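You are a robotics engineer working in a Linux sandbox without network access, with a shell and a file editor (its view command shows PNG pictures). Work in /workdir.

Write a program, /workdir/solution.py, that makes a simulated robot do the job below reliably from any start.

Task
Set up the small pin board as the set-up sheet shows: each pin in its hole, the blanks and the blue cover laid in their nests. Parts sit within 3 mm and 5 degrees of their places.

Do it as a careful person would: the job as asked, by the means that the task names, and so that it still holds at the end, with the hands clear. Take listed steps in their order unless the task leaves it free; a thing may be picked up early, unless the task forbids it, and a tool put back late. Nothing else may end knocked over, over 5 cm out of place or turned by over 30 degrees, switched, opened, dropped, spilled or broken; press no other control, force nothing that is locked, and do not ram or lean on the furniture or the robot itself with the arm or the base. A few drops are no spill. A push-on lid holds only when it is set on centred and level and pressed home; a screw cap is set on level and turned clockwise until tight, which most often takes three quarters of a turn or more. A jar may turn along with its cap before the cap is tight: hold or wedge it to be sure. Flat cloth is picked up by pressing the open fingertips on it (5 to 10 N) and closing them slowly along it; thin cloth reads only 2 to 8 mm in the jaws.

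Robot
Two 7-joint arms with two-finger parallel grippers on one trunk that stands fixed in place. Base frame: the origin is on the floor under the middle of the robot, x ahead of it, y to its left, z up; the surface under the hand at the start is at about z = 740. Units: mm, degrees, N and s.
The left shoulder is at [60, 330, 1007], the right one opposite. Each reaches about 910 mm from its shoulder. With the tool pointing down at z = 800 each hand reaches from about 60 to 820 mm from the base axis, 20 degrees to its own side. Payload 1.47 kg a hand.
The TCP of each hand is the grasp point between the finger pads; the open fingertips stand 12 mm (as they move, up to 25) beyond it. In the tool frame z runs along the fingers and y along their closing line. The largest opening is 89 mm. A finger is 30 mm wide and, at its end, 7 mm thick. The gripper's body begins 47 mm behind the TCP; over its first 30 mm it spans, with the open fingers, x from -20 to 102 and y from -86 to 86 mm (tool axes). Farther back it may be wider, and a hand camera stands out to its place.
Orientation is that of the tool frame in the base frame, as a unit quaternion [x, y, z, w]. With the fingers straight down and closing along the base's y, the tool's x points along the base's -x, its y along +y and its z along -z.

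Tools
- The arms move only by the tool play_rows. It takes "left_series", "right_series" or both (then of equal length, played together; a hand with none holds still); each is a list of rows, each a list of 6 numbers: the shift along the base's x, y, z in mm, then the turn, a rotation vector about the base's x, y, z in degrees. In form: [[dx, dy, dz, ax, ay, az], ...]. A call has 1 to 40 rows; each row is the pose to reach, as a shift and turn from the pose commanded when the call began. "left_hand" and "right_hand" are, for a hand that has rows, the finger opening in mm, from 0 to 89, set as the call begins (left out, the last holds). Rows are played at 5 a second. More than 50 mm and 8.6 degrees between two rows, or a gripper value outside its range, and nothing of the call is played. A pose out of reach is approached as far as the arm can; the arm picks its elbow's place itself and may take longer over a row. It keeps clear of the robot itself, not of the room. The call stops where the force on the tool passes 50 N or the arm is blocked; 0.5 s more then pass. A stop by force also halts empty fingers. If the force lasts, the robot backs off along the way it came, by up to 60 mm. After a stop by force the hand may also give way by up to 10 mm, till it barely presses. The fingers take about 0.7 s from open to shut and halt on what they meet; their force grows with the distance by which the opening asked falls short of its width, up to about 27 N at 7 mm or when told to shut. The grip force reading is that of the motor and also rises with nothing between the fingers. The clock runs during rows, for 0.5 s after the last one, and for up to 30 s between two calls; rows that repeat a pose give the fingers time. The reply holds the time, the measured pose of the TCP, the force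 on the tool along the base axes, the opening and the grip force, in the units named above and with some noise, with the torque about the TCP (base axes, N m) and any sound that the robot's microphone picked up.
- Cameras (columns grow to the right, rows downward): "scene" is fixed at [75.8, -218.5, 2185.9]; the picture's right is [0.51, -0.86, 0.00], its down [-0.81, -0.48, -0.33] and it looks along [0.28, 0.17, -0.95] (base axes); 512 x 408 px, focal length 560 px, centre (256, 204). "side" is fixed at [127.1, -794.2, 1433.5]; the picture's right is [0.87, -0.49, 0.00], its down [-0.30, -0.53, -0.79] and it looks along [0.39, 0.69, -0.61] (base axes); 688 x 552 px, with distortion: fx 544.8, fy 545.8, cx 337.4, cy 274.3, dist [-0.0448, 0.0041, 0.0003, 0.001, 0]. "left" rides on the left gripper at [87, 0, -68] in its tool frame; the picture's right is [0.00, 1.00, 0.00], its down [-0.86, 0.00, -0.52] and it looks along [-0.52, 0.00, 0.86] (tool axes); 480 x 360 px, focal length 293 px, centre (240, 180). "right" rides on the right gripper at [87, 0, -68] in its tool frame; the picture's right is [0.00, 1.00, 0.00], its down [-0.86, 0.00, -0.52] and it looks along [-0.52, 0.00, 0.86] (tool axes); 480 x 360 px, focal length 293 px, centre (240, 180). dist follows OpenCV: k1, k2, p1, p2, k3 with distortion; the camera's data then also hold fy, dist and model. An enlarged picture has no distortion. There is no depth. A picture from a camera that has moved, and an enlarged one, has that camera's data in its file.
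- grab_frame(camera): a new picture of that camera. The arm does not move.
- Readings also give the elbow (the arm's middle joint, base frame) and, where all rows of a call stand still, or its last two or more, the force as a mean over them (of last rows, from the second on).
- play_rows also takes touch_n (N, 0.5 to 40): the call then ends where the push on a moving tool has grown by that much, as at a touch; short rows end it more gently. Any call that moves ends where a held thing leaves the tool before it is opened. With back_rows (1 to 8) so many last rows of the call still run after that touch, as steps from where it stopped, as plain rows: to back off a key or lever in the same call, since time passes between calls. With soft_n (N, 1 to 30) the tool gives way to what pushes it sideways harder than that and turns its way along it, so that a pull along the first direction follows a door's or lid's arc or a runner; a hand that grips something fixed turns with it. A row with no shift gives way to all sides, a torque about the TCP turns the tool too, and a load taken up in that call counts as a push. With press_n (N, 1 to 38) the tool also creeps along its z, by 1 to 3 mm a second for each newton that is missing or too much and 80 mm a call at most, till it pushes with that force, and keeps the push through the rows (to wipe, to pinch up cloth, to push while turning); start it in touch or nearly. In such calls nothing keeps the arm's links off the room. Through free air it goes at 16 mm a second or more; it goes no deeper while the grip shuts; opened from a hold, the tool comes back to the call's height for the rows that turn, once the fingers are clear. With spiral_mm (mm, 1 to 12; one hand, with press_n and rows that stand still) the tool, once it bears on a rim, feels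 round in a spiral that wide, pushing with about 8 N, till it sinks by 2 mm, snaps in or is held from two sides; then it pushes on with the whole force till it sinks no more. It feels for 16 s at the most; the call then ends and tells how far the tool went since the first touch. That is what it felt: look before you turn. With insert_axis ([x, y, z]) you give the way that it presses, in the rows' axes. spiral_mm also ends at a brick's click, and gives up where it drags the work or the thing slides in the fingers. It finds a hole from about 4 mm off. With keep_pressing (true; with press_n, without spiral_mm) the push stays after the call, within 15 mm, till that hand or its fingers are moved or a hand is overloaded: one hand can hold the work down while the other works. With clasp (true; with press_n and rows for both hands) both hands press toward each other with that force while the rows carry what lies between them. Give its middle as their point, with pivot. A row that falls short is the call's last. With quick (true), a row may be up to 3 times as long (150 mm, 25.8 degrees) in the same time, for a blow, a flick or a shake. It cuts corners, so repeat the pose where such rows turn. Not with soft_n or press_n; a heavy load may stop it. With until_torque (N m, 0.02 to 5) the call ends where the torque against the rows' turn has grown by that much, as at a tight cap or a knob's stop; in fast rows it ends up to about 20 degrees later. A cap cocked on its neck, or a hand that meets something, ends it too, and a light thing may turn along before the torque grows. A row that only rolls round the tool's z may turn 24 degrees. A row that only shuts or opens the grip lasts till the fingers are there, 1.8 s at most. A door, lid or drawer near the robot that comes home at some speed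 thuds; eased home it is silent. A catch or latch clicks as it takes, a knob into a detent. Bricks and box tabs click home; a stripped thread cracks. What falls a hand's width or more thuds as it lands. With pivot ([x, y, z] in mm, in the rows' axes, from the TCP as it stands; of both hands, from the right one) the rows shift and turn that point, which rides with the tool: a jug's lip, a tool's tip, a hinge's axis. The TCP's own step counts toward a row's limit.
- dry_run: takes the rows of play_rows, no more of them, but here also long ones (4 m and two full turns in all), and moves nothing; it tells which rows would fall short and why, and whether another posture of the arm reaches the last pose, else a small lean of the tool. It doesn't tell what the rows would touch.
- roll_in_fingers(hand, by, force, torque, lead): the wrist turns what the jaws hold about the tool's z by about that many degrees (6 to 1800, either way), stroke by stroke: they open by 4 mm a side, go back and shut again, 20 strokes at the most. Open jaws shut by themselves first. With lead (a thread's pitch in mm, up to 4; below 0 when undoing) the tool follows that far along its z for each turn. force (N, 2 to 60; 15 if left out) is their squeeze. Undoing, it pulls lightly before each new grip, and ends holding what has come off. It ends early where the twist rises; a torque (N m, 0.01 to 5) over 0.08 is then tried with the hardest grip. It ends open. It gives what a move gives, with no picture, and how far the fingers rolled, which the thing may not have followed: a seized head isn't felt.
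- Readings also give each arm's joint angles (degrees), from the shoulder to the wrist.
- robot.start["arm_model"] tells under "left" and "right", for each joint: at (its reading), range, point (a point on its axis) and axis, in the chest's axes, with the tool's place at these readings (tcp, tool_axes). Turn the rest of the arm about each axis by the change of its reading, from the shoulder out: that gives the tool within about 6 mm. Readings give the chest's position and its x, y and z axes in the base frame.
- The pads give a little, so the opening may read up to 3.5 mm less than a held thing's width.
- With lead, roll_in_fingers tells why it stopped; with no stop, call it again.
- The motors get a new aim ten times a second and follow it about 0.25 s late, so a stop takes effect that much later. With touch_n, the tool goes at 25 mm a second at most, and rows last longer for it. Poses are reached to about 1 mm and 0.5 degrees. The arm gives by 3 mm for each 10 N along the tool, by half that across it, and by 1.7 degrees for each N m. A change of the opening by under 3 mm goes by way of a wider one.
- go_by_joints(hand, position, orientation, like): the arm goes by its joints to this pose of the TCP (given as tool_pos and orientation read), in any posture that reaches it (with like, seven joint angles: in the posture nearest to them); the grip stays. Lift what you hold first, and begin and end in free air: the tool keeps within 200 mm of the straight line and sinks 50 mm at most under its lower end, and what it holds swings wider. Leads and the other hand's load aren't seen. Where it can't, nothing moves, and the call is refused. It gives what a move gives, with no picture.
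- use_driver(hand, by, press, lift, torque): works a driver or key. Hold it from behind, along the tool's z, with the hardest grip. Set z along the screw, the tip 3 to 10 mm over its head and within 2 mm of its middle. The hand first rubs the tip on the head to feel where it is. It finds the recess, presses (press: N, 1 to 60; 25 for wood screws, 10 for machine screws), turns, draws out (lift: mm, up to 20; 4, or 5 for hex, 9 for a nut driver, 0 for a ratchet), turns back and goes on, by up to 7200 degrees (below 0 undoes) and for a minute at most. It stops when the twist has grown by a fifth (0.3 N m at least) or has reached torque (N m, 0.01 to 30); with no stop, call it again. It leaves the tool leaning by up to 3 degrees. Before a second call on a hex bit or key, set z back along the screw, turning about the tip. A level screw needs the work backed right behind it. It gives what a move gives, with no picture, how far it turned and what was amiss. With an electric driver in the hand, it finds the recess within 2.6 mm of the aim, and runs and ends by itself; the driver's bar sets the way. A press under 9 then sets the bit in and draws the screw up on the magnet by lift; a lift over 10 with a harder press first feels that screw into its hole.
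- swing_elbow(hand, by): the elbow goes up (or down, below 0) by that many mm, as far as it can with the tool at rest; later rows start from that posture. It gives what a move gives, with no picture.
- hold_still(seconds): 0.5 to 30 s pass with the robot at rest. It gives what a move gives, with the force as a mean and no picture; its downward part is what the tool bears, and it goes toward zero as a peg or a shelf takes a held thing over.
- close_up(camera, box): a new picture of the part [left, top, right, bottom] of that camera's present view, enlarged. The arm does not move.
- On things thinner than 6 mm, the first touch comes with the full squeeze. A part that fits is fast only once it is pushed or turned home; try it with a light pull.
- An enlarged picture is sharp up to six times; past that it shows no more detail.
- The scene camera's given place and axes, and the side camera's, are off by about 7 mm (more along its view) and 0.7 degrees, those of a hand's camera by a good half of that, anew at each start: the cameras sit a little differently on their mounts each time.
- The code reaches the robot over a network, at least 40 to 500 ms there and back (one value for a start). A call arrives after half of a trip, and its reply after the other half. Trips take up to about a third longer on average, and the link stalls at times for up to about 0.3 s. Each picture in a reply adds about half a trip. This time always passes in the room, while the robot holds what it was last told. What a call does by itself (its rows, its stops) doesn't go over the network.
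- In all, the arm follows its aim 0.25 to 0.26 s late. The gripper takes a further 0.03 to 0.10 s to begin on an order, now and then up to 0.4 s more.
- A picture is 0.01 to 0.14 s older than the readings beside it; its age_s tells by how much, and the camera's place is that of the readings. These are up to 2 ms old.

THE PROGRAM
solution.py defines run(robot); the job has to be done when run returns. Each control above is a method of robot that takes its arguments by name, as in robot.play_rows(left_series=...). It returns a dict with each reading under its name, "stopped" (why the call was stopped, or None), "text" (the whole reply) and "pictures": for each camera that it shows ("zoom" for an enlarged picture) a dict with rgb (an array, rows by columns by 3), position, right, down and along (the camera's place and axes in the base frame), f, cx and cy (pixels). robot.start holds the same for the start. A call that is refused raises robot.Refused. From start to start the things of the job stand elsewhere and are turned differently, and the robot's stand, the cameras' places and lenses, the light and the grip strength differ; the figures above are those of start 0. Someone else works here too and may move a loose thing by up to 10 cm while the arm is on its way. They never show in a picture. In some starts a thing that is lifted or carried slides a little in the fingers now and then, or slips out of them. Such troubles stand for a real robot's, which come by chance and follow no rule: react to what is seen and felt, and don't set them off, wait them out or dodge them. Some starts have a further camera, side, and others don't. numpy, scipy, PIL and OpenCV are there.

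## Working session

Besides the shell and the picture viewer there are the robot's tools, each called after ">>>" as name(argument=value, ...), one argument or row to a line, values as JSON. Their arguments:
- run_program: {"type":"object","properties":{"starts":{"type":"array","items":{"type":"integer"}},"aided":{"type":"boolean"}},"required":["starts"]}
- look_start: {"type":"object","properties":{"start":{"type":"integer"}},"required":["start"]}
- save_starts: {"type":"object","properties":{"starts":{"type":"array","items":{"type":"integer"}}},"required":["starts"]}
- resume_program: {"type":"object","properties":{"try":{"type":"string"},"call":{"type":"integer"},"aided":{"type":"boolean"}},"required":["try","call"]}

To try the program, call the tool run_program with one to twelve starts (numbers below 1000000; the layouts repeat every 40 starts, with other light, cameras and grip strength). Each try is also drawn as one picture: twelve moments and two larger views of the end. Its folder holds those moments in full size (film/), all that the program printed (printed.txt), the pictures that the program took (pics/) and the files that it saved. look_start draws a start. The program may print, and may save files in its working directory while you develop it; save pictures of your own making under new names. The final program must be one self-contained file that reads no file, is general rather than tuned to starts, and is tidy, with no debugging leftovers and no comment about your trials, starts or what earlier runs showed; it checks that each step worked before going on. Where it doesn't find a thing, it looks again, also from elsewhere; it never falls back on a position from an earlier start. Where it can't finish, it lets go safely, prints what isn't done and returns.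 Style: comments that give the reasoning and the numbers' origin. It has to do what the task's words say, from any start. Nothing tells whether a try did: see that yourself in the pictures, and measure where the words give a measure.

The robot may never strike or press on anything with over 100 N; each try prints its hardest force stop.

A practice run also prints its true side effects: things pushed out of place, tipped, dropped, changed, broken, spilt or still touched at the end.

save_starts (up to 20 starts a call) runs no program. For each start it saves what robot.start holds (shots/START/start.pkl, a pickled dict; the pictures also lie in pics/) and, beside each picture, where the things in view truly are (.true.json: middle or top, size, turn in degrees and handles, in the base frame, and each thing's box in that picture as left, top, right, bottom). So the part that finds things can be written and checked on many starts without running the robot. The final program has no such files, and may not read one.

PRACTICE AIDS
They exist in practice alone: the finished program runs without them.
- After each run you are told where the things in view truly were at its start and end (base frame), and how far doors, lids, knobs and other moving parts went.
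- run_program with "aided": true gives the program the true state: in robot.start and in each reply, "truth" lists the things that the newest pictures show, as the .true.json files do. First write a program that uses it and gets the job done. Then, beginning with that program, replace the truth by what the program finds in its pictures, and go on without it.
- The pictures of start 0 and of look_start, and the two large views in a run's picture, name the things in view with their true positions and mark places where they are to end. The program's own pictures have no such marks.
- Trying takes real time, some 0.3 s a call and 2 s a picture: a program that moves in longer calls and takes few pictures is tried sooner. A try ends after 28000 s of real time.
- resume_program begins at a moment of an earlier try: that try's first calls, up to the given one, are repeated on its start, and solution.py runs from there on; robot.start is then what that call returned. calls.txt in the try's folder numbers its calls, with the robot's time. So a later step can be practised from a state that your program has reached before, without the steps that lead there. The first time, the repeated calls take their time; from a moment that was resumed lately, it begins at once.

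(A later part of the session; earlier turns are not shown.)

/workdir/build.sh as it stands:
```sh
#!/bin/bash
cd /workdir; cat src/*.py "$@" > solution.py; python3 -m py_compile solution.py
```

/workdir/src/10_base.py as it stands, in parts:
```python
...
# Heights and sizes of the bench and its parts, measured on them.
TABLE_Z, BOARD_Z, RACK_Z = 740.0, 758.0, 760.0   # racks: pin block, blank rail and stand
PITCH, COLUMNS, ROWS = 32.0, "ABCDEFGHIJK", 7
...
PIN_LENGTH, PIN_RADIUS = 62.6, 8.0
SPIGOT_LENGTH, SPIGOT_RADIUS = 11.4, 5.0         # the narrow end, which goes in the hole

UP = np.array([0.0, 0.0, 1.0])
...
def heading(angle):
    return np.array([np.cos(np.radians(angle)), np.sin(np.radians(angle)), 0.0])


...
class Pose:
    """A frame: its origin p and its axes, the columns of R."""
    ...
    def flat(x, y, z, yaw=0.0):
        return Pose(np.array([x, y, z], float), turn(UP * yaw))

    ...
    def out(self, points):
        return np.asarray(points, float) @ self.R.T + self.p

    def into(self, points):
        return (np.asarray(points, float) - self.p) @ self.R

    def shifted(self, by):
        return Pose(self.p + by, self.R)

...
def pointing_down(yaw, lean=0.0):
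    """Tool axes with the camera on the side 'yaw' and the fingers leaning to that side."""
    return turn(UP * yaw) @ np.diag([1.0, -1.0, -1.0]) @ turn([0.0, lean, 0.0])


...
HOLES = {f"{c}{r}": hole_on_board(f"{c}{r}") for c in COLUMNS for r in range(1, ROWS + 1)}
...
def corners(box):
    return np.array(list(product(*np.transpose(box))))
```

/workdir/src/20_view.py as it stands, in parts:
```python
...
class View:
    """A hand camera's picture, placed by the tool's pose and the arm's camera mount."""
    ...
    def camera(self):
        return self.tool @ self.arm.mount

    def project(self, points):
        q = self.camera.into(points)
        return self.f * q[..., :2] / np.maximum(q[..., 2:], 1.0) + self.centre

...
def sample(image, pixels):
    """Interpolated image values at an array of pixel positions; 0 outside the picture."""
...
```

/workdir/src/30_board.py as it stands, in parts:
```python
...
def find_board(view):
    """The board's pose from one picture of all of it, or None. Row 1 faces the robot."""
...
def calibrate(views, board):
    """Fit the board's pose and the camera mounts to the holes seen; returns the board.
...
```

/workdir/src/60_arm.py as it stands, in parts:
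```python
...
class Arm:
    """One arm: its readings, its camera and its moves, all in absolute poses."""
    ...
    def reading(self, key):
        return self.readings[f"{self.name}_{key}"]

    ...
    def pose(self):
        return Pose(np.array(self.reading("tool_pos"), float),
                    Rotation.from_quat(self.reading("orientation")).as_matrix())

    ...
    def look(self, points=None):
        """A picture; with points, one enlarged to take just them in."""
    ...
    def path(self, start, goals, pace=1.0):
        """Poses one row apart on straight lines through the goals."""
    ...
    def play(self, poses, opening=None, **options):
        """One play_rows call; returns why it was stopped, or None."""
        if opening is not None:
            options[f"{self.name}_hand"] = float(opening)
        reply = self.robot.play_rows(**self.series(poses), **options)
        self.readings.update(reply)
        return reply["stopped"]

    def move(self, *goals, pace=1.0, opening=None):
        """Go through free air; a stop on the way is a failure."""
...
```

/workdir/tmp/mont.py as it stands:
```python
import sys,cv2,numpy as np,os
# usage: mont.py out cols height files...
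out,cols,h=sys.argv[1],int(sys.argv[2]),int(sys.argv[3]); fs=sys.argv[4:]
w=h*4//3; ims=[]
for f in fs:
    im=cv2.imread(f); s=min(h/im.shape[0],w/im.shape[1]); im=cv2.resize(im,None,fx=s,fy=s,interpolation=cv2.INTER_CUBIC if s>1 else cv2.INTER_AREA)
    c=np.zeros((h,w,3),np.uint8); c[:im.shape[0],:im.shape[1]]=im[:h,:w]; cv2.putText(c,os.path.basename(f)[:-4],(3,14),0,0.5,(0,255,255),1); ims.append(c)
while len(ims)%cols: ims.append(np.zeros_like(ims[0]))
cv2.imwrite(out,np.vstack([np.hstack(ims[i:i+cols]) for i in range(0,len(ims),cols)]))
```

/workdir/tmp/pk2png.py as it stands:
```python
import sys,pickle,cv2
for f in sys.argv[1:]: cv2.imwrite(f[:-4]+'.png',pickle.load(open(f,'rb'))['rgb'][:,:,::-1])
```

```bash
cd /workdir; R=runs/007_start0; head -44 $R/printed.txt | cut -c1-150; python3 tmp/pk2png.py $R/*.pkl; python3 tmp/mont.py tmp/a.png 4 330 $R/{pre,lift,held,post}11.png  $R/{pre,lift,held,post}12.png  $R/{pre,lift,held,post}13.png
```

```text
 4.0 [449.9, 399.9, 1060.1] [-9.7, -16.3, -0.4, 118.5, 0.0, 77.6, -10.2] 88.9 0.1 [0.2, 0.5, -0.6] 
 7.8 [449.9, -400.3, 1059.9] [-8.1, -16.2, -2.0, 118.4, -0.3, 77.7, -10.0] 88.8 0.1 [0.1, 0.1, -0.2] 
hold [0.05 0.   0.  ] [ 0.1  0.  -0.1  0.   0.   0.   0.   0. ] [0. 0. 0. 0. 0. 0. 0. 0.]
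0.3 [0.31 0.44 0.27] [ 0.1 -0.1  0.   0.6 -0.6  0.1  0.   0. ] [-0.3  0.3 -0.3  0.1 -0.2  0.3 -0.3  0.3]
1 [0.19 0.65 0.23] [-0.3 -0.1  0.1 -0.2  0.3  0.  -0.1 -0.2] [ 0.3 -0.5  0.   0.   0.1 -0.2  0.2  0. ]
5 [0.37 0.24 0.41] [ 0.   0.2  0.4 -0.2 -0.1  0.7 -0.6 -0.1] [-0.5  0.1  0.6 -0.3 -0.1  0.3 -0.7 -0.2]
5 in 5 [0.45 0.33 0.72] [-0.1  0.2 -0.3  0.4  0.3 -1.   0.5  0. ] [ 0.4  0.5 -0.9  0.8 -0.2  0.7 -1.1  0.7]
20 [0.62 1.05 0.89] [ 1.2 -0.2  0.5 -0.7 -0.1 -0.3 -0.6 -0.6] [-0.7  1.2 -0.8  0.7 -1.   0.5 -1.3  0.6]
20 in 10 [0.65 0.42 0.65] [ 1.   0.2  0.1 -0.8  0.1  0.7 -1.   0.4] [ 0.4  0.  -0.8  0.7  0.7 -0.6  0.   1.1]
45 [0.71 0.89 1.13] [ 1.1 -0.5  1.1  0.7  0.1 -0.4 -0.8 -0.2] [-1.4  0.1  0.6 -1.   1.5 -1.3 -1.6 -0.6]
45 touch [0.93 0.78 0.79] [-0.9 -0.3  0.5 -1.1  0.6 -0.8  1.9  0. ] [ 1.7  0.5 -0.1  0.4  0.5 -0.1 -1.1  0.4]
135 [1.26 1.71 1.6 ] [ 0.6 -1.4  1.8  0.3 -1.2  0.5  0.3 -2.3] [ 0.2 -0.2  0.2  1.9 -2.6  1.9 -0.5 -2.5]
135 slow [1.46 0.92 1.32] [ 1.8 -2.2  1.8 -1.3 -0.1  1.2  0.6 -1.5] [ 2.2 -0.7  1.8 -1.3  0.1 -1.6  0.9  0.5]
touch 193.7 [389.3, -434.6, 779.3] [7.4, -0.6, -25.2, 154.7, -0.7, 25.6, -125.0] 57.9 0.0 [-0.5, 0.0, 0.3] 
up 195.1 [388.2, -435.3, 781.5] [7.3, -1.0, -25.3, 154.5, -0.3, 26.5, -126.1] 57.9 0.1 [-0.4, 0.2, -0.1] 
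grip 197.3 [388.1, -435.2, 781.4] [7.3, -1.0, -25.3, 154.5, -0.3, 26.6, -126.2] 47.5 26.8 [0.5, -0.9, -0.3] 
[-0.17, -0.01, 0.01]
lifted 199.6 [390.0, -434.1, 856.1] [5.2, -14.7, -23.2, 151.1, -8.5, 42.8, -118.8] 47.5 26.5 [0.0, -0.1, -0.6] 
  truth [390.0, -435.0, 836.0] -72.0 1
  truth [538.0, 40.0, 823.0] -90.0 1
aim [538.8  41.3 781.3]
touch 213.4 [539.4, 41.7, 783.4] [34.2, 38.8, 4.3, 93.5, -3.7, 47.7, -49.9] 47.5 26.5 [-0.9, 0.7, -0.5] stopped in row 17 (right hand): the force on t
grip 215.7 [539.4, 41.8, 783.4] [34.2, 38.8, 4.3, 93.5, -3.7, 47.7, -49.9] 57.6 0.1 [-0.2, 0.6, 0.3] 
  truth [539.0, 41.0, 761.0] -90.0 0
touch 228.9 [540.3, -389.5, 776.2] [-0.1, 20.6, -7.0, 125.5, 4.6, 34.1, -118.3] 57.6 0.0 [-0.2, -0.4, -0.4] 
up 230.3 [541.4, -386.5, 778.5] [0.5, 20.3, -7.1, 125.6, 3.9, 33.9, -117.8] 57.6 0.0 [-0.1, 0.9, 0.1] 
grip 232.6 [541.4, -386.6, 778.6] [0.5, 20.2, -7.1, 125.6, 3.9, 33.9, -117.8] 47.5 27.3 [0.3, 0.0, -0.2] 
[0.19, 0.07, 0.14]
lifted 234.8 [543.6, -387.7, 852.8] [0.5, 12.0, -7.5, 122.4, 2.0, 45.8, -116.1] 47.5 26.7 [-0.2, 0.2, -1.7] 
  truth [544.0, -388.0, 831.0] -72.0 1
  truth [538.0, 41.0, 822.0] -91.0 1
aim [538.8  41.3 781.3]
touch 248.1 [539.8, 42.2, 784.7] [34.3, 38.9, 4.2, 93.0, -3.4, 48.3, -50.2] 47.5 26.5 [-0.1, -0.9, 0.3] stopped in row 17 (right hand): the force on t
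grip 250.3 [538.9, 41.6, 784.8] [34.3, 38.7, 4.2, 93.3, -3.5, 48.2, -50.2] 57.7 0.0 [0.7, 0.0, 0.8] 
  truth [540.0, 42.0, 763.0] -90.0 0
touch 263.0 [465.7, -411.2, 779.5] [1.1, 10.1, -12.0, 140.9, 4.4, 29.1, -122.6] 57.7 0.1 [0.1, -0.1, 0.4] 
up 264.4 [465.3, -410.3, 780.6] [1.1, 9.7, -12.0, 141.0, 4.3, 29.2, -122.4] 57.7 0.0 [0.8, -0.1, -0.3] 
grip 266.6 [465.2, -410.6, 780.5] [1.3, 9.9, -12.1, 140.8, 3.7, 29.6, -121.9] 48.1 26.8 [0.2, 0.2, 0.3] 
[-0.05, -0.13, 0.11]
lifted 268.9 [465.1, -410.2, 856.3] [1.3, -1.0, -12.6, 138.0, -0.1, 43.1, -119.3] 48.1 26.8 [0.7, -0.1, -0.3] 
  truth [465.0, -411.0, 837.0] -71.0 0
  truth [539.0, -149.0, 823.0] -90.0 2
aim [ 538.8 -142.7  781.3]
touch 281.1 [540.7, -142.1, 783.4] [22.1, 24.3, -0.8, 117.8, 0.6, 37.9, -68.7] 47.6 26.1 [-0.5, 1.3, -0.5] stopped in row 17 (right hand): the force o
```

View /workdir/tmp/a.png

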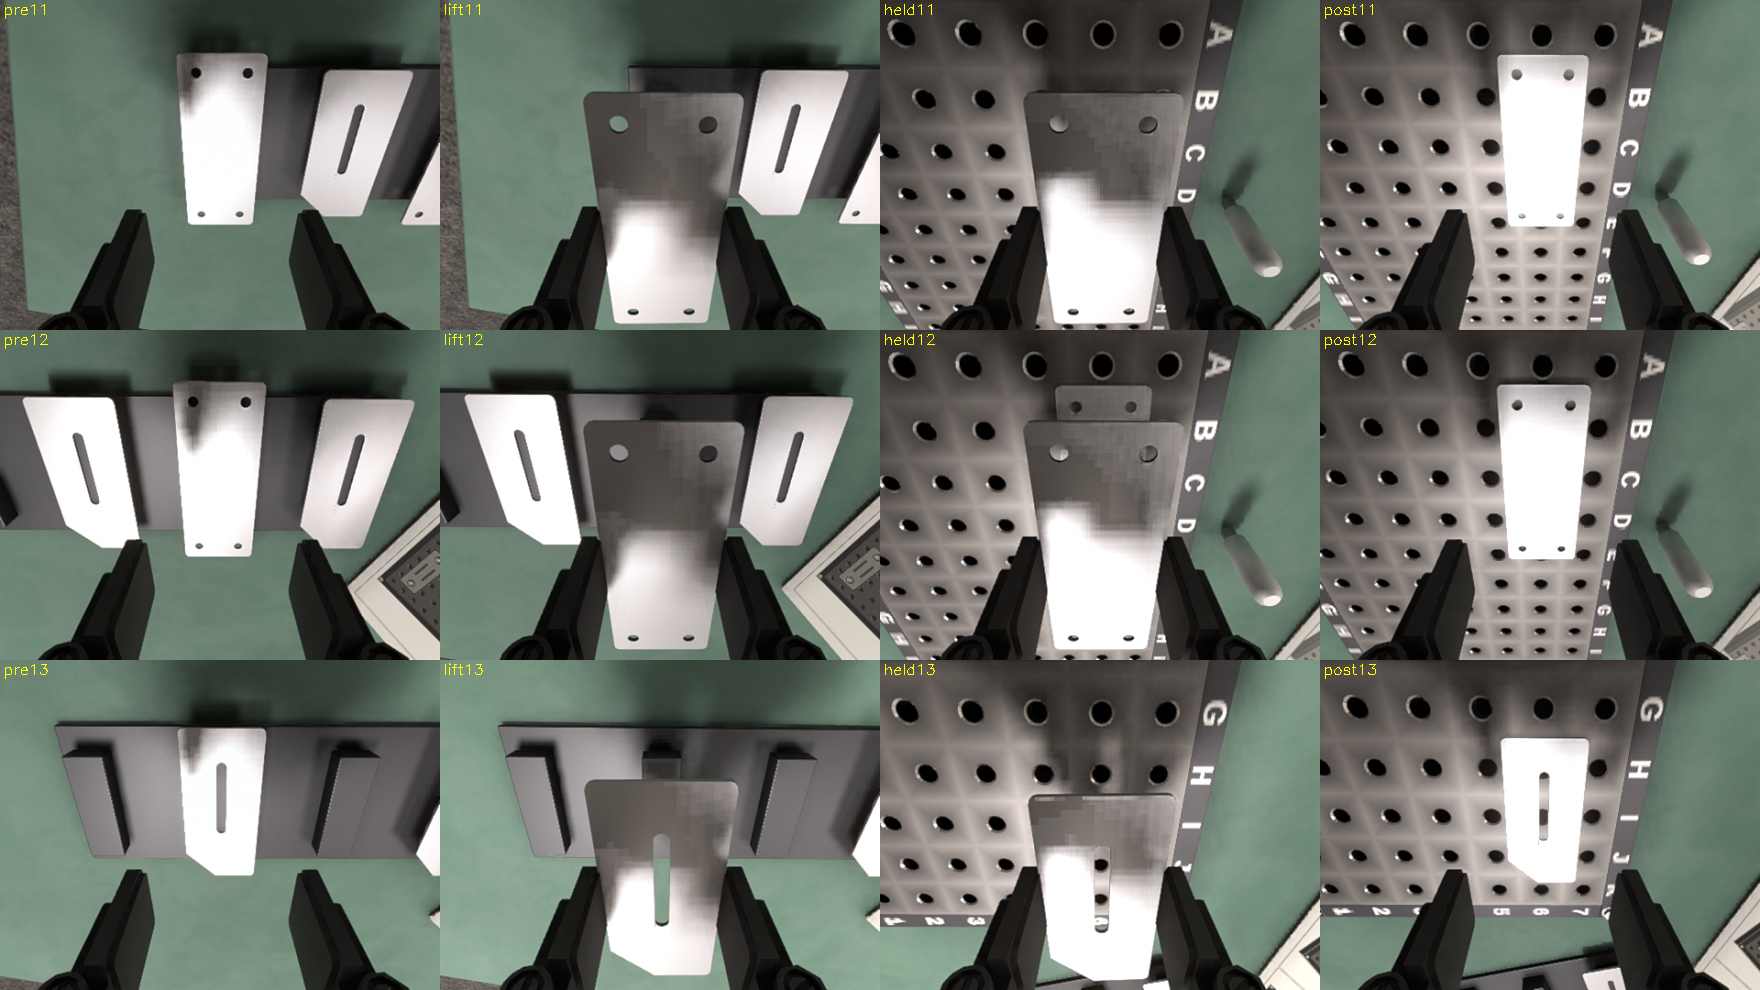

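```bash
cd /workdir
sed -i 's/740.0, 758.0, 760.0 /740.0, 760.0, 760.0 /; s/= 11.4, 5.0/= 13.3, 5.0/' src/10_base.py
cat > tmp/exp4.py <<'E'
import pickle
class Spy:
    def __init__(s,r): s.r=r; s.start=r.start; s.Refused=r.Refused; s.truth=r.start.get('truth')
    def __getattr__(s,n):
        def f(**k):
            r=getattr(s.r,n)(**k); s.truth=r.get('truth',s.truth); return r
        return f
def dump(v,name):
    pickle.dump(dict(rgb=v.rgb,f=v.f,cx=v.centre[0]+.5,cy=v.centre[1]+.5,arm=v.arm.name,p=v.tool.p,R=v.tool.R,opening=v.opening,gm=(v.arm.given_mount.p,v.arm.given_mount.R),m=(v.arm.mount.p,v.arm.mount.R),truth=v.arm.robot.truth),open(name+'.pkl','wb'))
    return v
LOG=open('log.txt','w')
def log(*a): print(*a,file=LOG,flush=True)
def show(a,tag=''):
    log(tag,a.readings['time_s'],a.reading('tool_pos'),a.reading('joint angles'),a.opening,a.reading('grasp_force'),a.reading('wrist_force'),(a.readings['stopped'] or '')[:120])
def park(a): return Pose(np.array([380,a.side*520,1040.]),pointing_down(a.side*20))
def run(robot):
    robot=Spy(robot)
    rd=dict(robot.start); L,Rt=Arm(robot,'left',rd),Arm(robot,'right',rd)
    def home(a):
        p=Pose(np.array([450,a.side*400,1060.]),pointing_down(0))
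        rd.update(robot.go_by_joints(hand=a.name,position=p.p.tolist(),orientation=Rotation.from_matrix(p.R).as_quat().tolist(),like=[-10,-15,0,117,0,78,-10])); show(a)
    home(L); home(Rt)
    views=[]
    def shot(a,p,yaw,lean):
        a.move(Pose(np.array(p,float),pointing_down(yaw,lean))); show(a); views.append(dump(a.look(),f'v{len(views):02d}'))
    for x,y,l in [(420,-450,18),(560,-420,36),(580,-150,36),(400,-200,10)]: shot(Rt,[x,y,1020],0,l)
    shot(Rt,[480,-80,1070],0,24)
    board=find_board(views[-1]) or find_board(views[2]); log('board',board.p,board.yaw)
    for a in (Rt,L):
        for yaw in (-45,45,135) if a is Rt else (135,45,-45):
            yaw=-a.side*yaw
            shot(a,board.p+[-20,a.side*70,140]+10*heading(yaw),yaw,5)
        if a is Rt: a.move(park(a))
    for x,y,l in [(400,80,10),(580,100,36),(580,300,36),(540,480,36),(420,420,12),(400,250,10)]: shot(L,[x,y,1020],0,l)
    board=calibrate(views,board); log('both',board.p.round(2),round(board.yaw,2),Rt.mount.p.round(2),L.mount.p.round(2))
    def truth(a,i,tag):
        t=robot.truth[i]; log('  T',tag,i,t['centre'],t['yaw'],t['tilt'],'in tool',a.pose.into(t['centre']).round(1))
    def grip(a,op,n=3): a.play([a.pose]*n,op); show(a,'grip')
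    def fine(a,pose):
        for i in range(3):
            if np.linalg.norm((a.pose.p-pose.p)[:2])<.5: break
            a.play([pose])
    box=corners([(-22,-22,-10),(22,22,85)])
    a=L; holes=[h for h in ['A6','B7','D7','A2','B3','D3','D5','B5'] if np.linalg.norm((board.out(HOLES[h])-a.shoulder)[:2])<680 and min(np.linalg.norm((board.out(HOLES[h])-t['centre'])[:2]) for t in robot.truth[:11])>55]
    for i in range(11):
      T=robot.truth; c=np.array(T[i]['centre'])
      if not holes or T[i]['tilt']>3 or not 260<np.linalg.norm((c-a.shoulder)[:2])<640: continue
      if sorted(np.linalg.norm((c-t['centre'])[:2]) for t in T[:11])[1]<46: continue
      try:
        g=Pose(c+UP*30,pointing_down(-90))
        a.move(g.shifted(UP*100),g.shifted(UP*45),opening=36); dump(a.look(c+corners([(-35,-35,-32),(35,35,32)])),f'pre{i}'); truth(a,i,'pre')
        if np.linalg.norm(c-robot.truth[i]['centre'])>2: log('MOVED',i,c); continue
        a.move(g,pace=.4); grip(a,0); truth(a,i,'gripped')
        p=Pose(board.out(HOLES[holes[0]])+UP*48,g.R)
        a.move(g.shifted(UP*90),pace=.5); show(a,'lifted'); truth(a,i,'lifted')
        a.move(p.shifted(UP*85),p.shifted(UP*30))
        dump(a.look(a.pose.out(box)),f'held{i}'); truth(a,i,'held')
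        p=Pose(board.out(HOLES[holes.pop(0)])+UP*18-(robot.truth[i]['centre']-a.pose.p),g.R)
        a.move(p.shifted(UP*17)); fine(a,p.shifted(UP*17))
        log('aim',p.p.round(1)); a.play([a.pose]*7,press_n=8); show(a,'press')
        if a.pose.p[2]>p.p[2]+3: a.play([a.pose]*5,press_n=10,spiral_mm=4); show(a,'spiral')
        grip(a,30); a.move(p.shifted(UP*60)); dump(a.look(p.p+corners([(-35,-35,-55),(35,35,5)])),f'post{i}'); truth(a,i,'post')
      except Failed as e: show(a,'FAILED'); dump(a.look(),f'fail{i}'); truth(a,i,'failed'); a.move(a.pose.shifted(UP*40))
    for i,at in ((15,HOLES['A4']+[60,16,0]),(11,HOLES['G3']+[68.5,-32.5,0]),(12,HOLES['G3']+[68.5,-32.5,0]),(13,HOLES['G7']+[60.5,-32.5,0]),(14,HOLES['G7']+[60.5,-32.5,0])):
      if i==11: a.move(a.pose.shifted(UP*60),park(a)); a=Rt
      T=robot.truth;  c=np.array(T[i]['centre'])
      try:
        g=Pose(c+UP*15,pointing_down(T[i]['yaw']+(180 if a is Rt else 0)))
        a.move(Pose(np.r_[a.pose.p[:2],900],a.pose.R),g.shifted(UP*120),g.shifted(UP*75),opening=60); dump(a.look(),f'pre{i}'); truth(a,i,'pre')
        if np.linalg.norm(c-robot.truth[i]['centre'])>2: log('MOVED',i,c); continue
        a.move(g,pace=.4); grip(a,0); truth(a,i,'gripped')
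        p=Pose(board.out(at+UP*23.1),pointing_down(board.yaw+180)) if a is Rt else g
        a.move(g.shifted(UP*85),pace=.4); show(a,'lifted'); truth(a,i,'lifted')
        a.move(p.shifted(UP*75),pace=.7); dump(a.look(),f'held{i}'); truth(a,i,'held')
        a.move(p.shifted(UP*8),pace=.4); a.play([a.pose]*4,press_n=3); show(a,'press'); truth(a,i,'down'); grip(a,58); a.move(p.shifted(UP*70)); dump(a.look(),f'post{i}'); truth(a,i,'post')
      except Failed as e: show(a,'FAILED'); dump(a.look(),f'fail{i}'); truth(a,i,'failed'); a.move(a.pose.shifted(UP*40))
E
./build.sh tmp/exp4.py
```

```text
(no output)
```

>>> run_program(
  starts=[0,4,9,17,23,24,26,36],
  aided=true,
)

```text
start 0: the program ran to its end; ended at 291 s after 152 calls; force stops 0; side effects: none; picture: runs/008_start0/film.png
truly, at the start (base frame, mm): nest pin middle [271.0, 190.0, 771.0], turned -67.0 degrees; nest pin middle [335.0, 78.0, 771.0], turned 125.0 degrees; nest pin middle [509.0, 329.0, 771.0], turned -116.0 degrees; nest pin middle [478.0, 410.0, 771.0], turned -98.0 degrees; nest pin middle [394.0, 146.0, 767.0], turned 12.0 degrees; nest pin middle [295.0, 70.0, 771.0], turned 46.0 degrees; nest pin middle [317.0, 397.0, 748.0], turned 0.0 degrees; nest pin middle [601.0, 394.0, 771.0], turned 75.0 degrees; nest pin middle [606.0, 200.0, 771.0], turned -119.0 degrees; nest pin middle [268.0, 242.0, 771.0], turned -102.0 degrees; nest pin middle [634.0, -7.0, 771.0], turned -42.0 degrees; strip blank middle [389.0, -435.0, 761.0], turned -72.0 degrees; strip blank middle [542.0, -387.0, 761.0], turned -72.0 degrees; notched blank middle [465.0, -411.0, 761.0], turned -72.0 degrees; notched blank middle [618.0, -362.0, 761.0], turned -72.0 degrees; pierced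 blank middle [572.0, 291.0, 761.0], turned -89.0 degrees
truly, at the end (base frame, mm): nest pin middle [271.0, 190.0, 771.0], turned -67.0 degrees; nest pin middle [335.0, 78.0, 771.0], turned 125.0 degrees; nest pin middle [539.0, 110.0, 778.0], turned -116.0 degrees; nest pin middle [571.0, 78.0, 778.0], turned -98.0 degrees; nest pin middle [394.0, 146.0, 767.0], turned 12.0 degrees; nest pin middle [295.0, 70.0, 771.0], turned 46.0 degrees; nest pin middle [317.0, 397.0, 748.0], turned 0.0 degrees; nest pin middle [571.0, 14.0, 778.0], turned 76.0 degrees; nest pin middle [443.0, 78.0, 778.0], turned -119.0 degrees; nest pin middle [268.0, 242.0, 771.0], turned -102.0 degrees; nest pin middle [634.0, -7.0, 771.0], turned -42.0 degrees; strip blank middle [410.0, -151.0, 761.0], turned -90.0 degrees; strip blank middle [411.0, -151.0, 763.0], turned -90.0 degrees; notched blank middle [537.0, -146.0, 761.0], turned -90.0 degrees; notched blank middle [539.0, -145.0, 763.0], turned -90.0 degrees; pierced blank middle [571.0, 290.0, 761.0], turned -89.0 degrees

start 4: the program ran to its end; ended at 281 s after 180 calls; force stops 0; side effects: none; picture: runs/008_start4/film.png
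truly, at the start (base frame, mm): nest pin middle [579.0, 266.0, 771.0], turned -88.0 degrees; nest pin middle [510.0, 356.0, 771.0], turned -155.0 degrees; nest pin middle [362.0, 348.0, 771.0], turned -139.0 degrees; nest pin middle [362.0, -195.0, 771.0], turned 24.0 degrees; nest pin middle [389.0, -15.0, 771.0], turned 56.0 degrees; nest pin middle [663.0, 192.0, 771.0], turned 170.0 degrees; nest pin middle [640.0, 263.0, 771.0], turned 58.0 degrees; nest pin middle [427.0, 315.0, 771.0], turned 85.0 degrees; nest pin middle [527.0, 125.0, 771.0], turned 99.0 degrees; nest pin middle [530.0, 312.0, 771.0], turned 138.0 degrees; nest pin middle [660.0, 13.0, 771.0], turned 3.0 degrees; strip blank middle [370.0, -399.0, 761.0], turned -108.0 degrees; strip blank middle [522.0, -448.0, 761.0], turned -108.0 degrees; notched blank middle [446.0, -423.0, 761.0], turned -108.0 degrees; notched blank middle [598.0, -473.0, 761.0], turned -108.0 degrees; pierced blank middle [593.0, 161.0, 761.0], turned -88.0 degrees
truly, at the end (base frame, mm): nest pin middle [589.0, 10.0, 778.0], turned -87.0 degrees; nest pin middle [461.0, 10.0, 778.0], turned -155.0 degrees; nest pin middle [493.0, -22.0, 778.0], turned -139.0 degrees; nest pin middle [493.0, -86.0, 778.0], turned 24.0 degrees; nest pin middle [557.0, -86.0, 778.0], turned 56.0 degrees; nest pin middle [557.0, -22.0, 778.0], turned 170.0 degrees; nest pin middle [640.0, 263.0, 771.0], turned 58.0 degrees; nest pin middle [427.0, 315.0, 771.0], turned 85.0 degrees; nest pin middle [527.0, 125.0, 771.0], turned 99.0 degrees; nest pin middle [530.0, 312.0, 771.0], turned 138.0 degrees; nest pin middle [660.0, 13.0, 771.0], turned 3.0 degrees; strip blank middle [461.0, -251.0, 761.0], turned -90.0 degrees;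 strip blank middle [458.0, -251.0, 763.0], turned -90.0 degrees; notched blank middle [589.0, -242.0, 761.0], turned -90.0 degrees; notched blank middle [589.0, -243.0, 763.0], turned -90.0 degrees; pierced blank middle [591.0, 161.0, 761.0], turned -88.0 degrees

start 9: the program ran to its end; ended at 260 s after 175 calls; force stops 0; side effects: none; picture: runs/008_start9/film.png
truly, at the start (base frame, mm): nest pin middle [220.0, -89.0, 771.0], turned -38.0 degrees; nest pin middle [268.0, 132.0, 771.0], turned 38.0 degrees; nest pin middle [583.0, 191.0, 771.0], turned 170.0 degrees; nest pin middle [224.0, 264.0, 748.0], turned -99.0 degrees; nest pin middle [225.0, 327.0, 771.0], turned -147.0 degrees; nest pin middle [361.0, 46.0, 778.0], turned 24.0 degrees; nest pin middle [543.0, 361.0, 771.0], turned -41.0 degrees; nest pin middle [259.0, -222.0, 771.0], turned 139.0 degrees; nest pin middle [402.0, 431.0, 771.0], turned 176.0 degrees; nest pin middle [486.0, 375.0, 771.0], turned 109.0 degrees; nest pin middle [433.0, 182.0, 748.0], turned 88.0 degrees; strip blank middle [247.0, -340.0, 761.0], turned -98.0 degrees; strip blank middle [405.0, -362.0, 761.0], turned -98.0 degrees; notched blank middle [326.0, -351.0, 761.0], turned -98.0 degrees; notched blank middle [485.0, -373.0, 761.0], turned -98.0 degrees; pierced blank middle [514.0, 258.0, 761.0], turned -87.0 degrees
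truly, at the end (base frame, mm): nest pin middle [489.0, 110.0, 778.0], turned -38.0 degrees; nest pin middle [521.0, 78.0, 778.0], turned 38.0 degrees; nest pin middle [521.0, 14.0, 778.0], turned 170.0 degrees; nest pin middle [224.0, 264.0, 748.0], turned -99.0 degrees; nest pin middle [225.0, 327.0, 771.0], turned -147.0 degrees; nest pin middle [361.0, 110.0, 778.0], turned 25.0 degrees; nest pin middle [457.0, 14.0, 778.0], turned -40.0 degrees; nest pin middle [457.0, 78.0, 778.0], turned 139.0 degrees; nest pin middle [402.0, 431.0, 771.0], turned 176.0 degrees; nest pin middle [486.0, 375.0, 771.0], turned 109.0 degrees; nest pin middle [433.0, 182.0, 748.0], turned 88.0 degrees; strip blank middle [359.0, -153.0, 761.0], turned -91.0 degrees; strip blank middle [360.0, -151.0, 763.0], turned -91.0 degrees; notched blank middle [489.0, -142.0, 761.0], turned -90.0 degrees; notched blank middle [490.0, -141.0, 763.0], turned -90.0 degrees; pierced blank middle [514.0, 258.0, 761.0], turned -87.0 degrees

start 17: the program ran to its end; ended at 295 s after 209 calls; force stops 0; side effects: none; picture: runs/008_start17/film.png
truly, at the start (base frame, mm): nest pin middle [616.0, 423.0, 771.0], turned 92.0 degrees; nest pin middle [689.0, 216.0, 771.0], turned -168.0 degrees; nest pin middle [337.0, 65.0, 771.0], turned 150.0 degrees; nest pin middle [350.0, 138.0, 771.0], turned 60.0 degrees; nest pin middle [443.0, 505.0, 771.0], turned -62.0 degrees; nest pin middle [418.0, 217.0, 763.0], turned 173.0 degrees; nest pin middle [359.0, 472.0, 771.0], turned 101.0 degrees; nest pin middle [353.0, 209.0, 771.0], turned -150.0 degrees; nest pin middle [604.0, 232.0, 771.0], turned 86.0 degrees; nest pin middle [602.0, 462.0, 771.0], turned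 -46.0 degrees; nest pin middle [510.0, 353.0, 771.0], turned 149.0 degrees; strip blank middle [377.0, -271.0, 761.0], turned -115.0 degrees; strip blank middle [522.0, -340.0, 761.0], turned -115.0 degrees; notched blank middle [449.0, -305.0, 761.0], turned -115.0 degrees; notched blank middle [594.0, -374.0, 761.0], turned -115.0 degrees; pierced blank middle [630.0, 320.0, 761.0], turned -90.0 degrees
truly, at the end (base frame, mm): nest pin middle [616.0, 423.0, 771.0], turned 92.0 degrees; nest pin middle [589.0, 160.0, 778.0], turned -168.0 degrees; nest pin middle [621.0, 128.0, 778.0], turned 150.0 degrees; nest pin middle [733.0, 9.0, 748.0], turned 141.0 degrees; nest pin middle [461.0, 160.0, 778.0], turned -61.0 degrees; nest pin middle [418.0, 217.0, 763.0], turned 173.0 degrees; nest pin middle [493.0, 128.0, 778.0], turned 101.0 degrees; nest pin middle [493.0, 64.0, 778.0], turned -149.0 degrees; nest pin middle [557.0, 64.0, 778.0], turned 86.0 degrees; nest pin middle [602.0, 462.0, 771.0], turned -46.0 degrees; nest pin middle [557.0, 128.0, 778.0], turned 149.0 degrees; strip blank middle [464.0, -98.0, 761.0], turned -90.0 degrees; strip blank middle [460.0, -98.0, 763.0], turned -90.0 degrees; notched blank middle [585.0, -91.0, 761.0], turned -90.0 degrees; notched blank middle [587.0, -93.0, 763.0], turned -90.0 degrees; pierced blank middle [630.0, 320.0, 761.0], turned -90.0 degrees

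start 23: the program ran to its end; ended at 293 s after 169 calls; force stops 0; side effects: none; picture: runs/008_start23/film.png
truly, at the start (base frame, mm): nest pin middle [478.0, 491.0, 771.0], turned -57.0 degrees; nest pin middle [547.0, 294.0, 771.0], turned -60.0 degrees; nest pin middle [437.0, 449.0, 771.0], turned 114.0 degrees; nest pin middle [337.0, 40.0, 771.0], turned 94.0 degrees; nest pin middle [535.0, 251.0, 771.0], turned 70.0 degrees; nest pin middle [528.0, 322.0, 748.0], turned -90.0 degrees; nest pin middle [390.0, 172.0, 771.0], turned -7.0 degrees; nest pin middle [621.0, 96.0, 778.0], turned 127.0 degrees; nest pin middle [346.0, 120.0, 771.0], turned -145.0 degrees; nest pin middle [342.0, 165.0, 771.0], turned -11.0 degrees; nest pin middle [693.0, 170.0, 771.0], turned 22.0 degrees; strip blank middle [405.0, -408.0, 761.0], turned -60.0 degrees; strip blank middle [545.0, -329.0, 761.0], turned -60.0 degrees; notched blank middle [475.0, -368.0, 761.0], turned -60.0 degrees; notched blank middle [614.0, -289.0, 761.0], turned -60.0 degrees; pierced blank middle [665.0, 299.0, 761.0], turned -83.0 degrees
truly, at the end (base frame, mm): nest pin middle [589.0, 160.0, 778.0], turned -57.0 degrees; nest pin middle [547.0, 294.0, 771.0], turned -60.0 degrees; nest pin middle [461.0, 160.0, 778.0], turned 114.0 degrees; nest pin middle [493.0, 128.0, 778.0], turned 94.0 degrees; nest pin middle [535.0, 251.0, 771.0], turned 70.0 degrees; nest pin middle [528.0, 322.0, 748.0], turned -90.0 degrees; nest pin middle [493.0, 64.0, 778.0], turned -7.0 degrees; nest pin middle [557.0, 64.0, 778.0], turned 127.0 degrees; nest pin middle [346.0, 120.0, 771.0], turned -145.0 degrees; nest pin middle [342.0, 165.0, 771.0], turned -11.0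 degrees; nest pin middle [693.0, 170.0, 771.0], turned 22.0 degrees; strip blank middle [461.0, -101.0, 761.0], turned -90.0 degrees; strip blank middle [460.0, -101.0, 763.0], turned -90.0 degrees; notched blank middle [588.0, -92.0, 761.0], turned -91.0 degrees; notched blank middle [588.0, -94.0, 763.0], turned -90.0 degrees; pierced blank middle [665.0, 298.0, 761.0], turned -83.0 degrees

start 24: the program ran to its end; ended at 230 s after 171 calls; force stops 0; side effects: none; picture: runs/008_start24/film.png
truly, at the start (base frame, mm): nest pin middle [351.0, -31.0, 771.0], turned -28.0 degrees; nest pin middle [537.0, 260.0, 771.0], turned -86.0 degrees; nest pin middle [657.0, 25.0, 771.0], turned 67.0 degrees; nest pin middle [475.0, 336.0, 771.0], turned -60.0 degrees; nest pin middle [492.0, 250.0, 771.0], turned 3.0 degrees; nest pin middle [436.0, 22.0, 767.0], turned -7.0 degrees; nest pin middle [339.0, -304.0, 771.0], turned 3.0 degrees; nest pin middle [345.0, -194.0, 771.0], turned -70.0 degrees; nest pin middle [320.0, 149.0, 771.0], turned -132.0 degrees; nest pin middle [514.0, 22.0, 748.0], turned 24.0 degrees; nest pin middle [558.0, 42.0, 748.0], turned -91.0 degrees; strip blank middle [340.0, -460.0, 761.0], turned -93.0 degrees; strip blank middle [499.0, -470.0, 761.0], turned -93.0 degrees; notched blank middle [419.0, -465.0, 761.0], turned -93.0 degrees; notched blank middle [579.0, -474.0, 761.0], turned -93.0 degrees; pierced blank middle [646.0, 140.0, 761.0], turned -81.0 degrees
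truly, at the end (base frame, mm): nest pin middle [589.0, -40.0, 778.0], turned -28.0 degrees; nest pin middle [461.0, -40.0, 778.0], turned -85.0 degrees; nest pin middle [657.0, 25.0, 771.0], turned 67.0 degrees; nest pin middle [493.0, -72.0, 778.0], turned -59.0 degrees; nest pin middle [493.0, -136.0, 778.0], turned 3.0 degrees; nest pin middle [436.0, 22.0, 767.0], turned -7.0 degrees; nest pin middle [339.0, -304.0, 771.0], turned 3.0 degrees; nest pin middle [557.0, -72.0, 778.0], turned -70.0 degrees; nest pin middle [320.0, 149.0, 771.0], turned -132.0 degrees; nest pin middle [514.0, 22.0, 748.0], turned 24.0 degrees; nest pin middle [558.0, 42.0, 748.0], turned -91.0 degrees; strip blank middle [463.0, -303.0, 761.0], turned -90.0 degrees; strip blank middle [460.0, -299.0, 763.0], turned -89.0 degrees; notched blank middle [587.0, -291.0, 761.0], turned -89.0 degrees; notched blank middle [591.0, -293.0, 763.0], turned -90.0 degrees; pierced blank middle [647.0, 144.0, 761.0], turned -81.0 degrees

start 26: the program ran to its end; ended at 260 s after 183 calls; force stops 0; side effects: none; picture: runs/008_start26/film.png
truly, at the start (base frame, mm): nest pin middle [425.0, -40.0, 778.0], turned -118.0 degrees; nest pin middle [403.0, 24.0, 748.0], turned 4.0 degrees; nest pin middle [275.0, -184.0, 771.0], turned 0.0 degrees; nest pin middle [249.0, -99.0, 771.0], turned -129.0 degrees; nest pin middle [260.0, -40.0, 771.0], turned -18.0 degrees; nest pin middle [308.0, 260.0, 771.0], turned -48.0 degrees; nest pin middle [591.0, 166.0, 771.0], turned -56.0 degrees; nest pin middle [603.0, -61.0, 771.0], turned 1.0 degrees; nest pin middle [596.0, -8.0, 771.0], turned -145.0 degrees; nest pin middle [498.0, 261.0, 771.0], turned 175.0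 degrees; nest pin middle [562.0, 238.0, 771.0], turned 83.0 degrees; strip blank middle [293.0, -513.0, 761.0], turned -103.0 degrees; strip blank middle [449.0, -548.0, 761.0], turned -103.0 degrees; notched blank middle [371.0, -531.0, 761.0], turned -103.0 degrees; notched blank middle [527.0, -566.0, 761.0], turned -103.0 degrees; pierced blank middle [526.0, 96.0, 761.0], turned -88.0 degrees
truly, at the end (base frame, mm): nest pin middle [489.0, -40.0, 778.0], turned -119.0 degrees; nest pin middle [403.0, 24.0, 748.0], turned 4.0 degrees; nest pin middle [521.0, -72.0, 778.0], turned 1.0 degrees; nest pin middle [521.0, -136.0, 778.0], turned -128.0 degrees; nest pin middle [361.0, -40.0, 778.0], turned -18.0 degrees; nest pin middle [308.0, 260.0, 771.0], turned -48.0 degrees; nest pin middle [393.0, -136.0, 778.0], turned -55.0 degrees; nest pin middle [603.0, -61.0, 771.0], turned 1.0 degrees; nest pin middle [457.0, -136.0, 778.0], turned -146.0 degrees; nest pin middle [498.0, 261.0, 771.0], turned 175.0 degrees; nest pin middle [562.0, 238.0, 771.0], turned 83.0 degrees; strip blank middle [359.0, -300.0, 761.0], turned -89.0 degrees; strip blank middle [361.0, -303.0, 763.0], turned -90.0 degrees; notched blank middle [485.0, -293.0, 761.0], turned -90.0 degrees; notched blank middle [487.0, -293.0, 763.0], turned -90.0 degrees; pierced blank middle [528.0, 94.0, 761.0], turned -89.0 degrees

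start 36: the program ran to its end; ended at 254 s after 138 calls; force stops 0; side effects: none; picture: runs/008_start36/film.png
truly, at the start (base frame, mm): nest pin middle [658.0, 28.0, 771.0], turned -14.0 degrees; nest pin middle [417.0, -1.0, 748.0], turned 73.0 degrees; nest pin middle [398.0, -98.0, 771.0], turned 10.0 degrees; nest pin middle [576.0, 238.0, 771.0], turned -149.0 degrees; nest pin middle [438.0, 315.0, 771.0], turned -162.0 degrees; nest pin middle [501.0, 331.0, 771.0], turned -96.0 degrees; nest pin middle [521.0, 242.0, 771.0], turned -66.0 degrees; nest pin middle [482.0, 246.0, 748.0], turned -2.0 degrees; nest pin middle [479.0, -40.0, 778.0], turned -130.0 degrees; nest pin middle [370.0, 181.0, 771.0], turned 14.0 degrees; nest pin middle [585.0, 32.0, 771.0], turned -152.0 degrees; strip blank middle [471.0, -550.0, 761.0], turned -71.0 degrees; strip blank middle [622.0, -499.0, 761.0], turned -71.0 degrees; notched blank middle [547.0, -525.0, 761.0], turned -71.0 degrees; notched blank middle [698.0, -473.0, 761.0], turned -71.0 degrees; pierced blank middle [697.0, 165.0, 761.0], turned -92.0 degrees
truly, at the end (base frame, mm): nest pin middle [658.0, 28.0, 771.0], turned -14.0 degrees; nest pin middle [417.0, -1.0, 748.0], turned 73.0 degrees; nest pin middle [543.0, -72.0, 778.0], turned 10.0 degrees; nest pin middle [543.0, -136.0, 778.0], turned -149.0 degrees; nest pin middle [607.0, -72.0, 778.0], turned -162.0 degrees; nest pin middle [501.0, 331.0, 771.0], turned -96.0 degrees; nest pin middle [521.0, 242.0, 771.0], turned -66.0 degrees; nest pin middle [482.0, 246.0, 748.0], turned -2.0 degrees; nest pin middle [479.0, -40.0, 778.0], turned -130.0 degrees; nest pin middle [370.0, 181.0, 771.0], turned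 14.0 degrees; nest pin middle [585.0, 32.0, 771.0], turned -152.0 degrees; strip blank middle [509.0, -302.0, 761.0], turned -90.0 degrees; strip blank middle [511.0, -299.0, 763.0], turned -90.0 degrees; notched blank middle [640.0, -294.0, 761.0], turned -89.0 degrees; notched blank middle [639.0, -295.0, 763.0], turned -90.0 degrees; pierced blank middle [698.0, 168.0, 761.0], turned -92.0 degrees
```

```bash
cd /workdir
grep -h both runs/008*/log.txt; grep -A1 -E "FAILED|MOVED" runs/008*/log.txt | cut -c9-260; for s in 0 4 9 17 23 24 26 36; do echo "== $s spirals $(grep -c spiral runs/008_start$s/log.txt) of $(grep -c aim runs/008_start$s/log.txt)"; python3 - <<E
import re,numpy as np
L=[l for l in open('runs/008_start$s/log.txt') if l.startswith('  T')]
g=None
for l in L:
    w=l.split(); v=np.array(re.search(r'tool \[(.*)\]',l).group(1).split(),float)
    if w[1]=='gripped': g=v
    if w[1] in('lifted','held','down') and (np.linalg.norm(v-g)>1.6 or float(w[7])>2): print('   ',w[1],w[2],g,v,'tilt',w[7]); g=v
E
done; grep -h -A2 aim runs/008_start17/log.txt | cut -c1-200 | head -16
```

```text
both [475.02 -50.26 760.  ] -89.97 [ 81.54  -2.03 -59.24] [ 85.82  -0.76 -70.72]
both [5.2515e+02 4.0000e-02 7.6000e+02] -90.0 [ 77.95   1.19 -57.82] [ 88.21  -0.72 -70.43]
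both [5.2506e+02 4.0000e-02 7.6000e+02] -89.99 [ 85.94  -1.52 -66.  ] [ 86.44   4.31 -69.58]
both [ 525.02 -200.06  760.  ] -90.01 [ 81.73  -1.2  -60.26] [ 85.19   0.74 -75.89]
both [ 424.86 -200.2   760.  ] -90.0 [ 80.66   1.95 -63.24] [ 88.93   3.11 -77.8 ]
both [ 574.89 -200.03  760.  ] -90.01 [ 90.81   1.28 -69.69] [ 83.75  -3.17 -57.38]
both [ 524.94 -150.11  760.  ] -90.03 [ 89.43   0.58 -75.72] [ 87.29  -2.47 -68.71]
both [425.05 -50.14 760.  ] -90.04 [ 85.82  -2.27 -68.04] [ 80.89  -2.38 -69.55]
== 0 spirals 0 of 4
    held 12 [-1.6  0.  16.8] [-1.7  0.4 18.4] tilt 1
== 4 spirals 0 of 6
    held 4 [ 2.1  0.3 27.3] [ 2.3 -0.1 29.1] tilt 0
== 9 spirals 1 of 6
== 17 spirals 0 of 8
    held 3 [ 0.2 -0.2 27.7] [-8.8  5.8 54.3] tilt 22
    held 12 [ 1.  -0.4 15.6] [ 1.3  0.5 21.3] tilt 0
== 23 spirals 1 of 5
== 24 spirals 0 of 5
    lifted 11 [-1.9  0.4 13.5] [-2.8  0.4 16.7] tilt 4
    held 11 [-2.8  0.4 16.7] [-2.  -0.5 16.8] tilt 4
    down 11 [-2.  -0.5 16.8] [-2.3 -0.5 17. ] tilt 4
== 26 spirals 1 of 6
== 36 spirals 0 of 3
aim [588.8 161.2 806.5]
press 70.5 [589.4, 161.0, 806.7] [28.5, 28.3, -11.8, 107.3, 7.4, 44.9, -76.9] 15.5 27.8 [-2.6, 1.7, 8.7] 
grip 72.4 [589.3, 161.2, 806.8] [28.4, 28.3, -11.7, 107.4, 7.4, 44.9, -77.0] 29.6 0.1 [-0.1, 0.2, -0.2] 
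--
aim [621.5 126.8 808.7]
press 88.1 [621.7, 126.3, 808.6] [27.6, 35.2, -9.2, 95.5, 6.9, 49.9, -74.2] 16.0 27.6 [-3.8, 1.2, 9.3] 
grip 89.9 [621.5, 126.4, 808.7] [27.6, 35.0, -9.2, 95.7, 6.9, 49.7, -74.2] 29.6 0.0 [0.4, -0.2, -0.1] 
--
aim [626.3  55.2 832.4]
press 107.7 [626.9, 55.2, 825.2] [29.9, 39.7, -5.3, 84.4, 4.0, 56.3, -66.7] 0.0 23.1 [-0.5, 0.1, -1.0] 
grip 109.3 [626.9, 55.2, 825.4] [29.9, 39.7, -5.3, 84.4, 4.0, 56.3, -66.7] 29.8 0.1 [0.1, -0.4, 1.1] 
--
aim [461.5 160.4 809.6]
press 128.3 [461.6, 160.3, 808.7] [20.3, 9.0, 2.5, 135.2, -0.4, 36.0, -66.9] 15.9 28.1 [-2.6, 0.6, 7.6] 
grip 130.1 [461.4, 160.4, 808.8] [20.3, 8.9, 2.5, 135.4, -0.4, 35.8, -66.9] 29.4 0.0 [0.7, 0.0, -0.2] 
--
```

```bash
cd /workdir
cat > tmp/off.py <<'E'
import glob,pickle,os,time,sys,numpy as np,cv2
for f in sorted(glob.glob('/workdir/src/*.py')): exec(compile(open(f).read(),f,'exec'))
np.set_printoptions(suppress=True,precision=2,linewidth=200)
class FakeArm: pass
def load(d,pat='*'):
    arms={}; V={}
    fs=sorted(glob.glob(d+'/'+pat+'.pkl'))
    for f in fs:
        p=pickle.load(open(f,'rb'))
        if not isinstance(p,dict) or 'arm' not in p: continue
        a=arms.setdefault(p['arm'],FakeArm()); a.name=p['arm']; a.pose=Pose(p['p'],p['R']); a.opening=p['opening']; a.given_mount=Pose(*p['gm'])
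        if not hasattr(a,'mount') or not np.allclose(p['m'][0],p['gm'][0]): a.mount=Pose(*p['m'])
        v=View(p,a); v.truth=p.get('truth'); v.name=os.path.basename(f)[:-4]; V[v.name]=v
    return V
def ortho(v,c,z,half=(100,100),s=2,yaw=-90):
    u,w=np.meshgrid(np.arange(-half[0],half[0],1/s),np.arange(half[1],-half[1],-1/s))
    return sample(v.rgb,v.project(Pose.flat(c[0],c[1],z,yaw).out(np.stack([u,w,0*u],-1))))
def best_view(V,c):
    return min((v for v in V if sample(v.clear,v.project(np.array(c)+corners([(-30,-30,0),(30,30,0)]))).min()>.9),key=lambda v:np.linalg.norm((v.camera.p-c)[:2])/(v.camera.p-c)[2],default=V[0])
def tile(ims,cols,out='/workdir/tmp/a.png'):
    ims=list(ims)
    while len(ims)%cols: ims.append(0*ims[0])
    cv2.imwrite(out,np.vstack([np.hstack(ims[i:i+cols]) for i in range(0,len(ims),cols)])[:,:,::-1])
def label(im,t):
    im=np.ascontiguousarray(im); cv2.putText(im,str(t),(3,14),0,.45,(255,255,0),1); return im
E
python3 - <<'E'
exec(open('/workdir/tmp/off.py').read())
ims=[]
for s in (0,4,9,17,23,24,26,36):
    V=load(f'runs/008_start{s}'); S=[v for k,v in V.items() if k[0]=='v']; T=S[0].truth
    for t in T:
        if t['tilt']>3 or (s==4 and t['name'][0]=='p'):
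            ims.append(label(ortho(best_view(S,t['centre']),t['centre'],755,(90,80)),f"{s} {t['centre']} {t['tilt']}"))
tile(ims,5)
E
```

```text
(no output)
```

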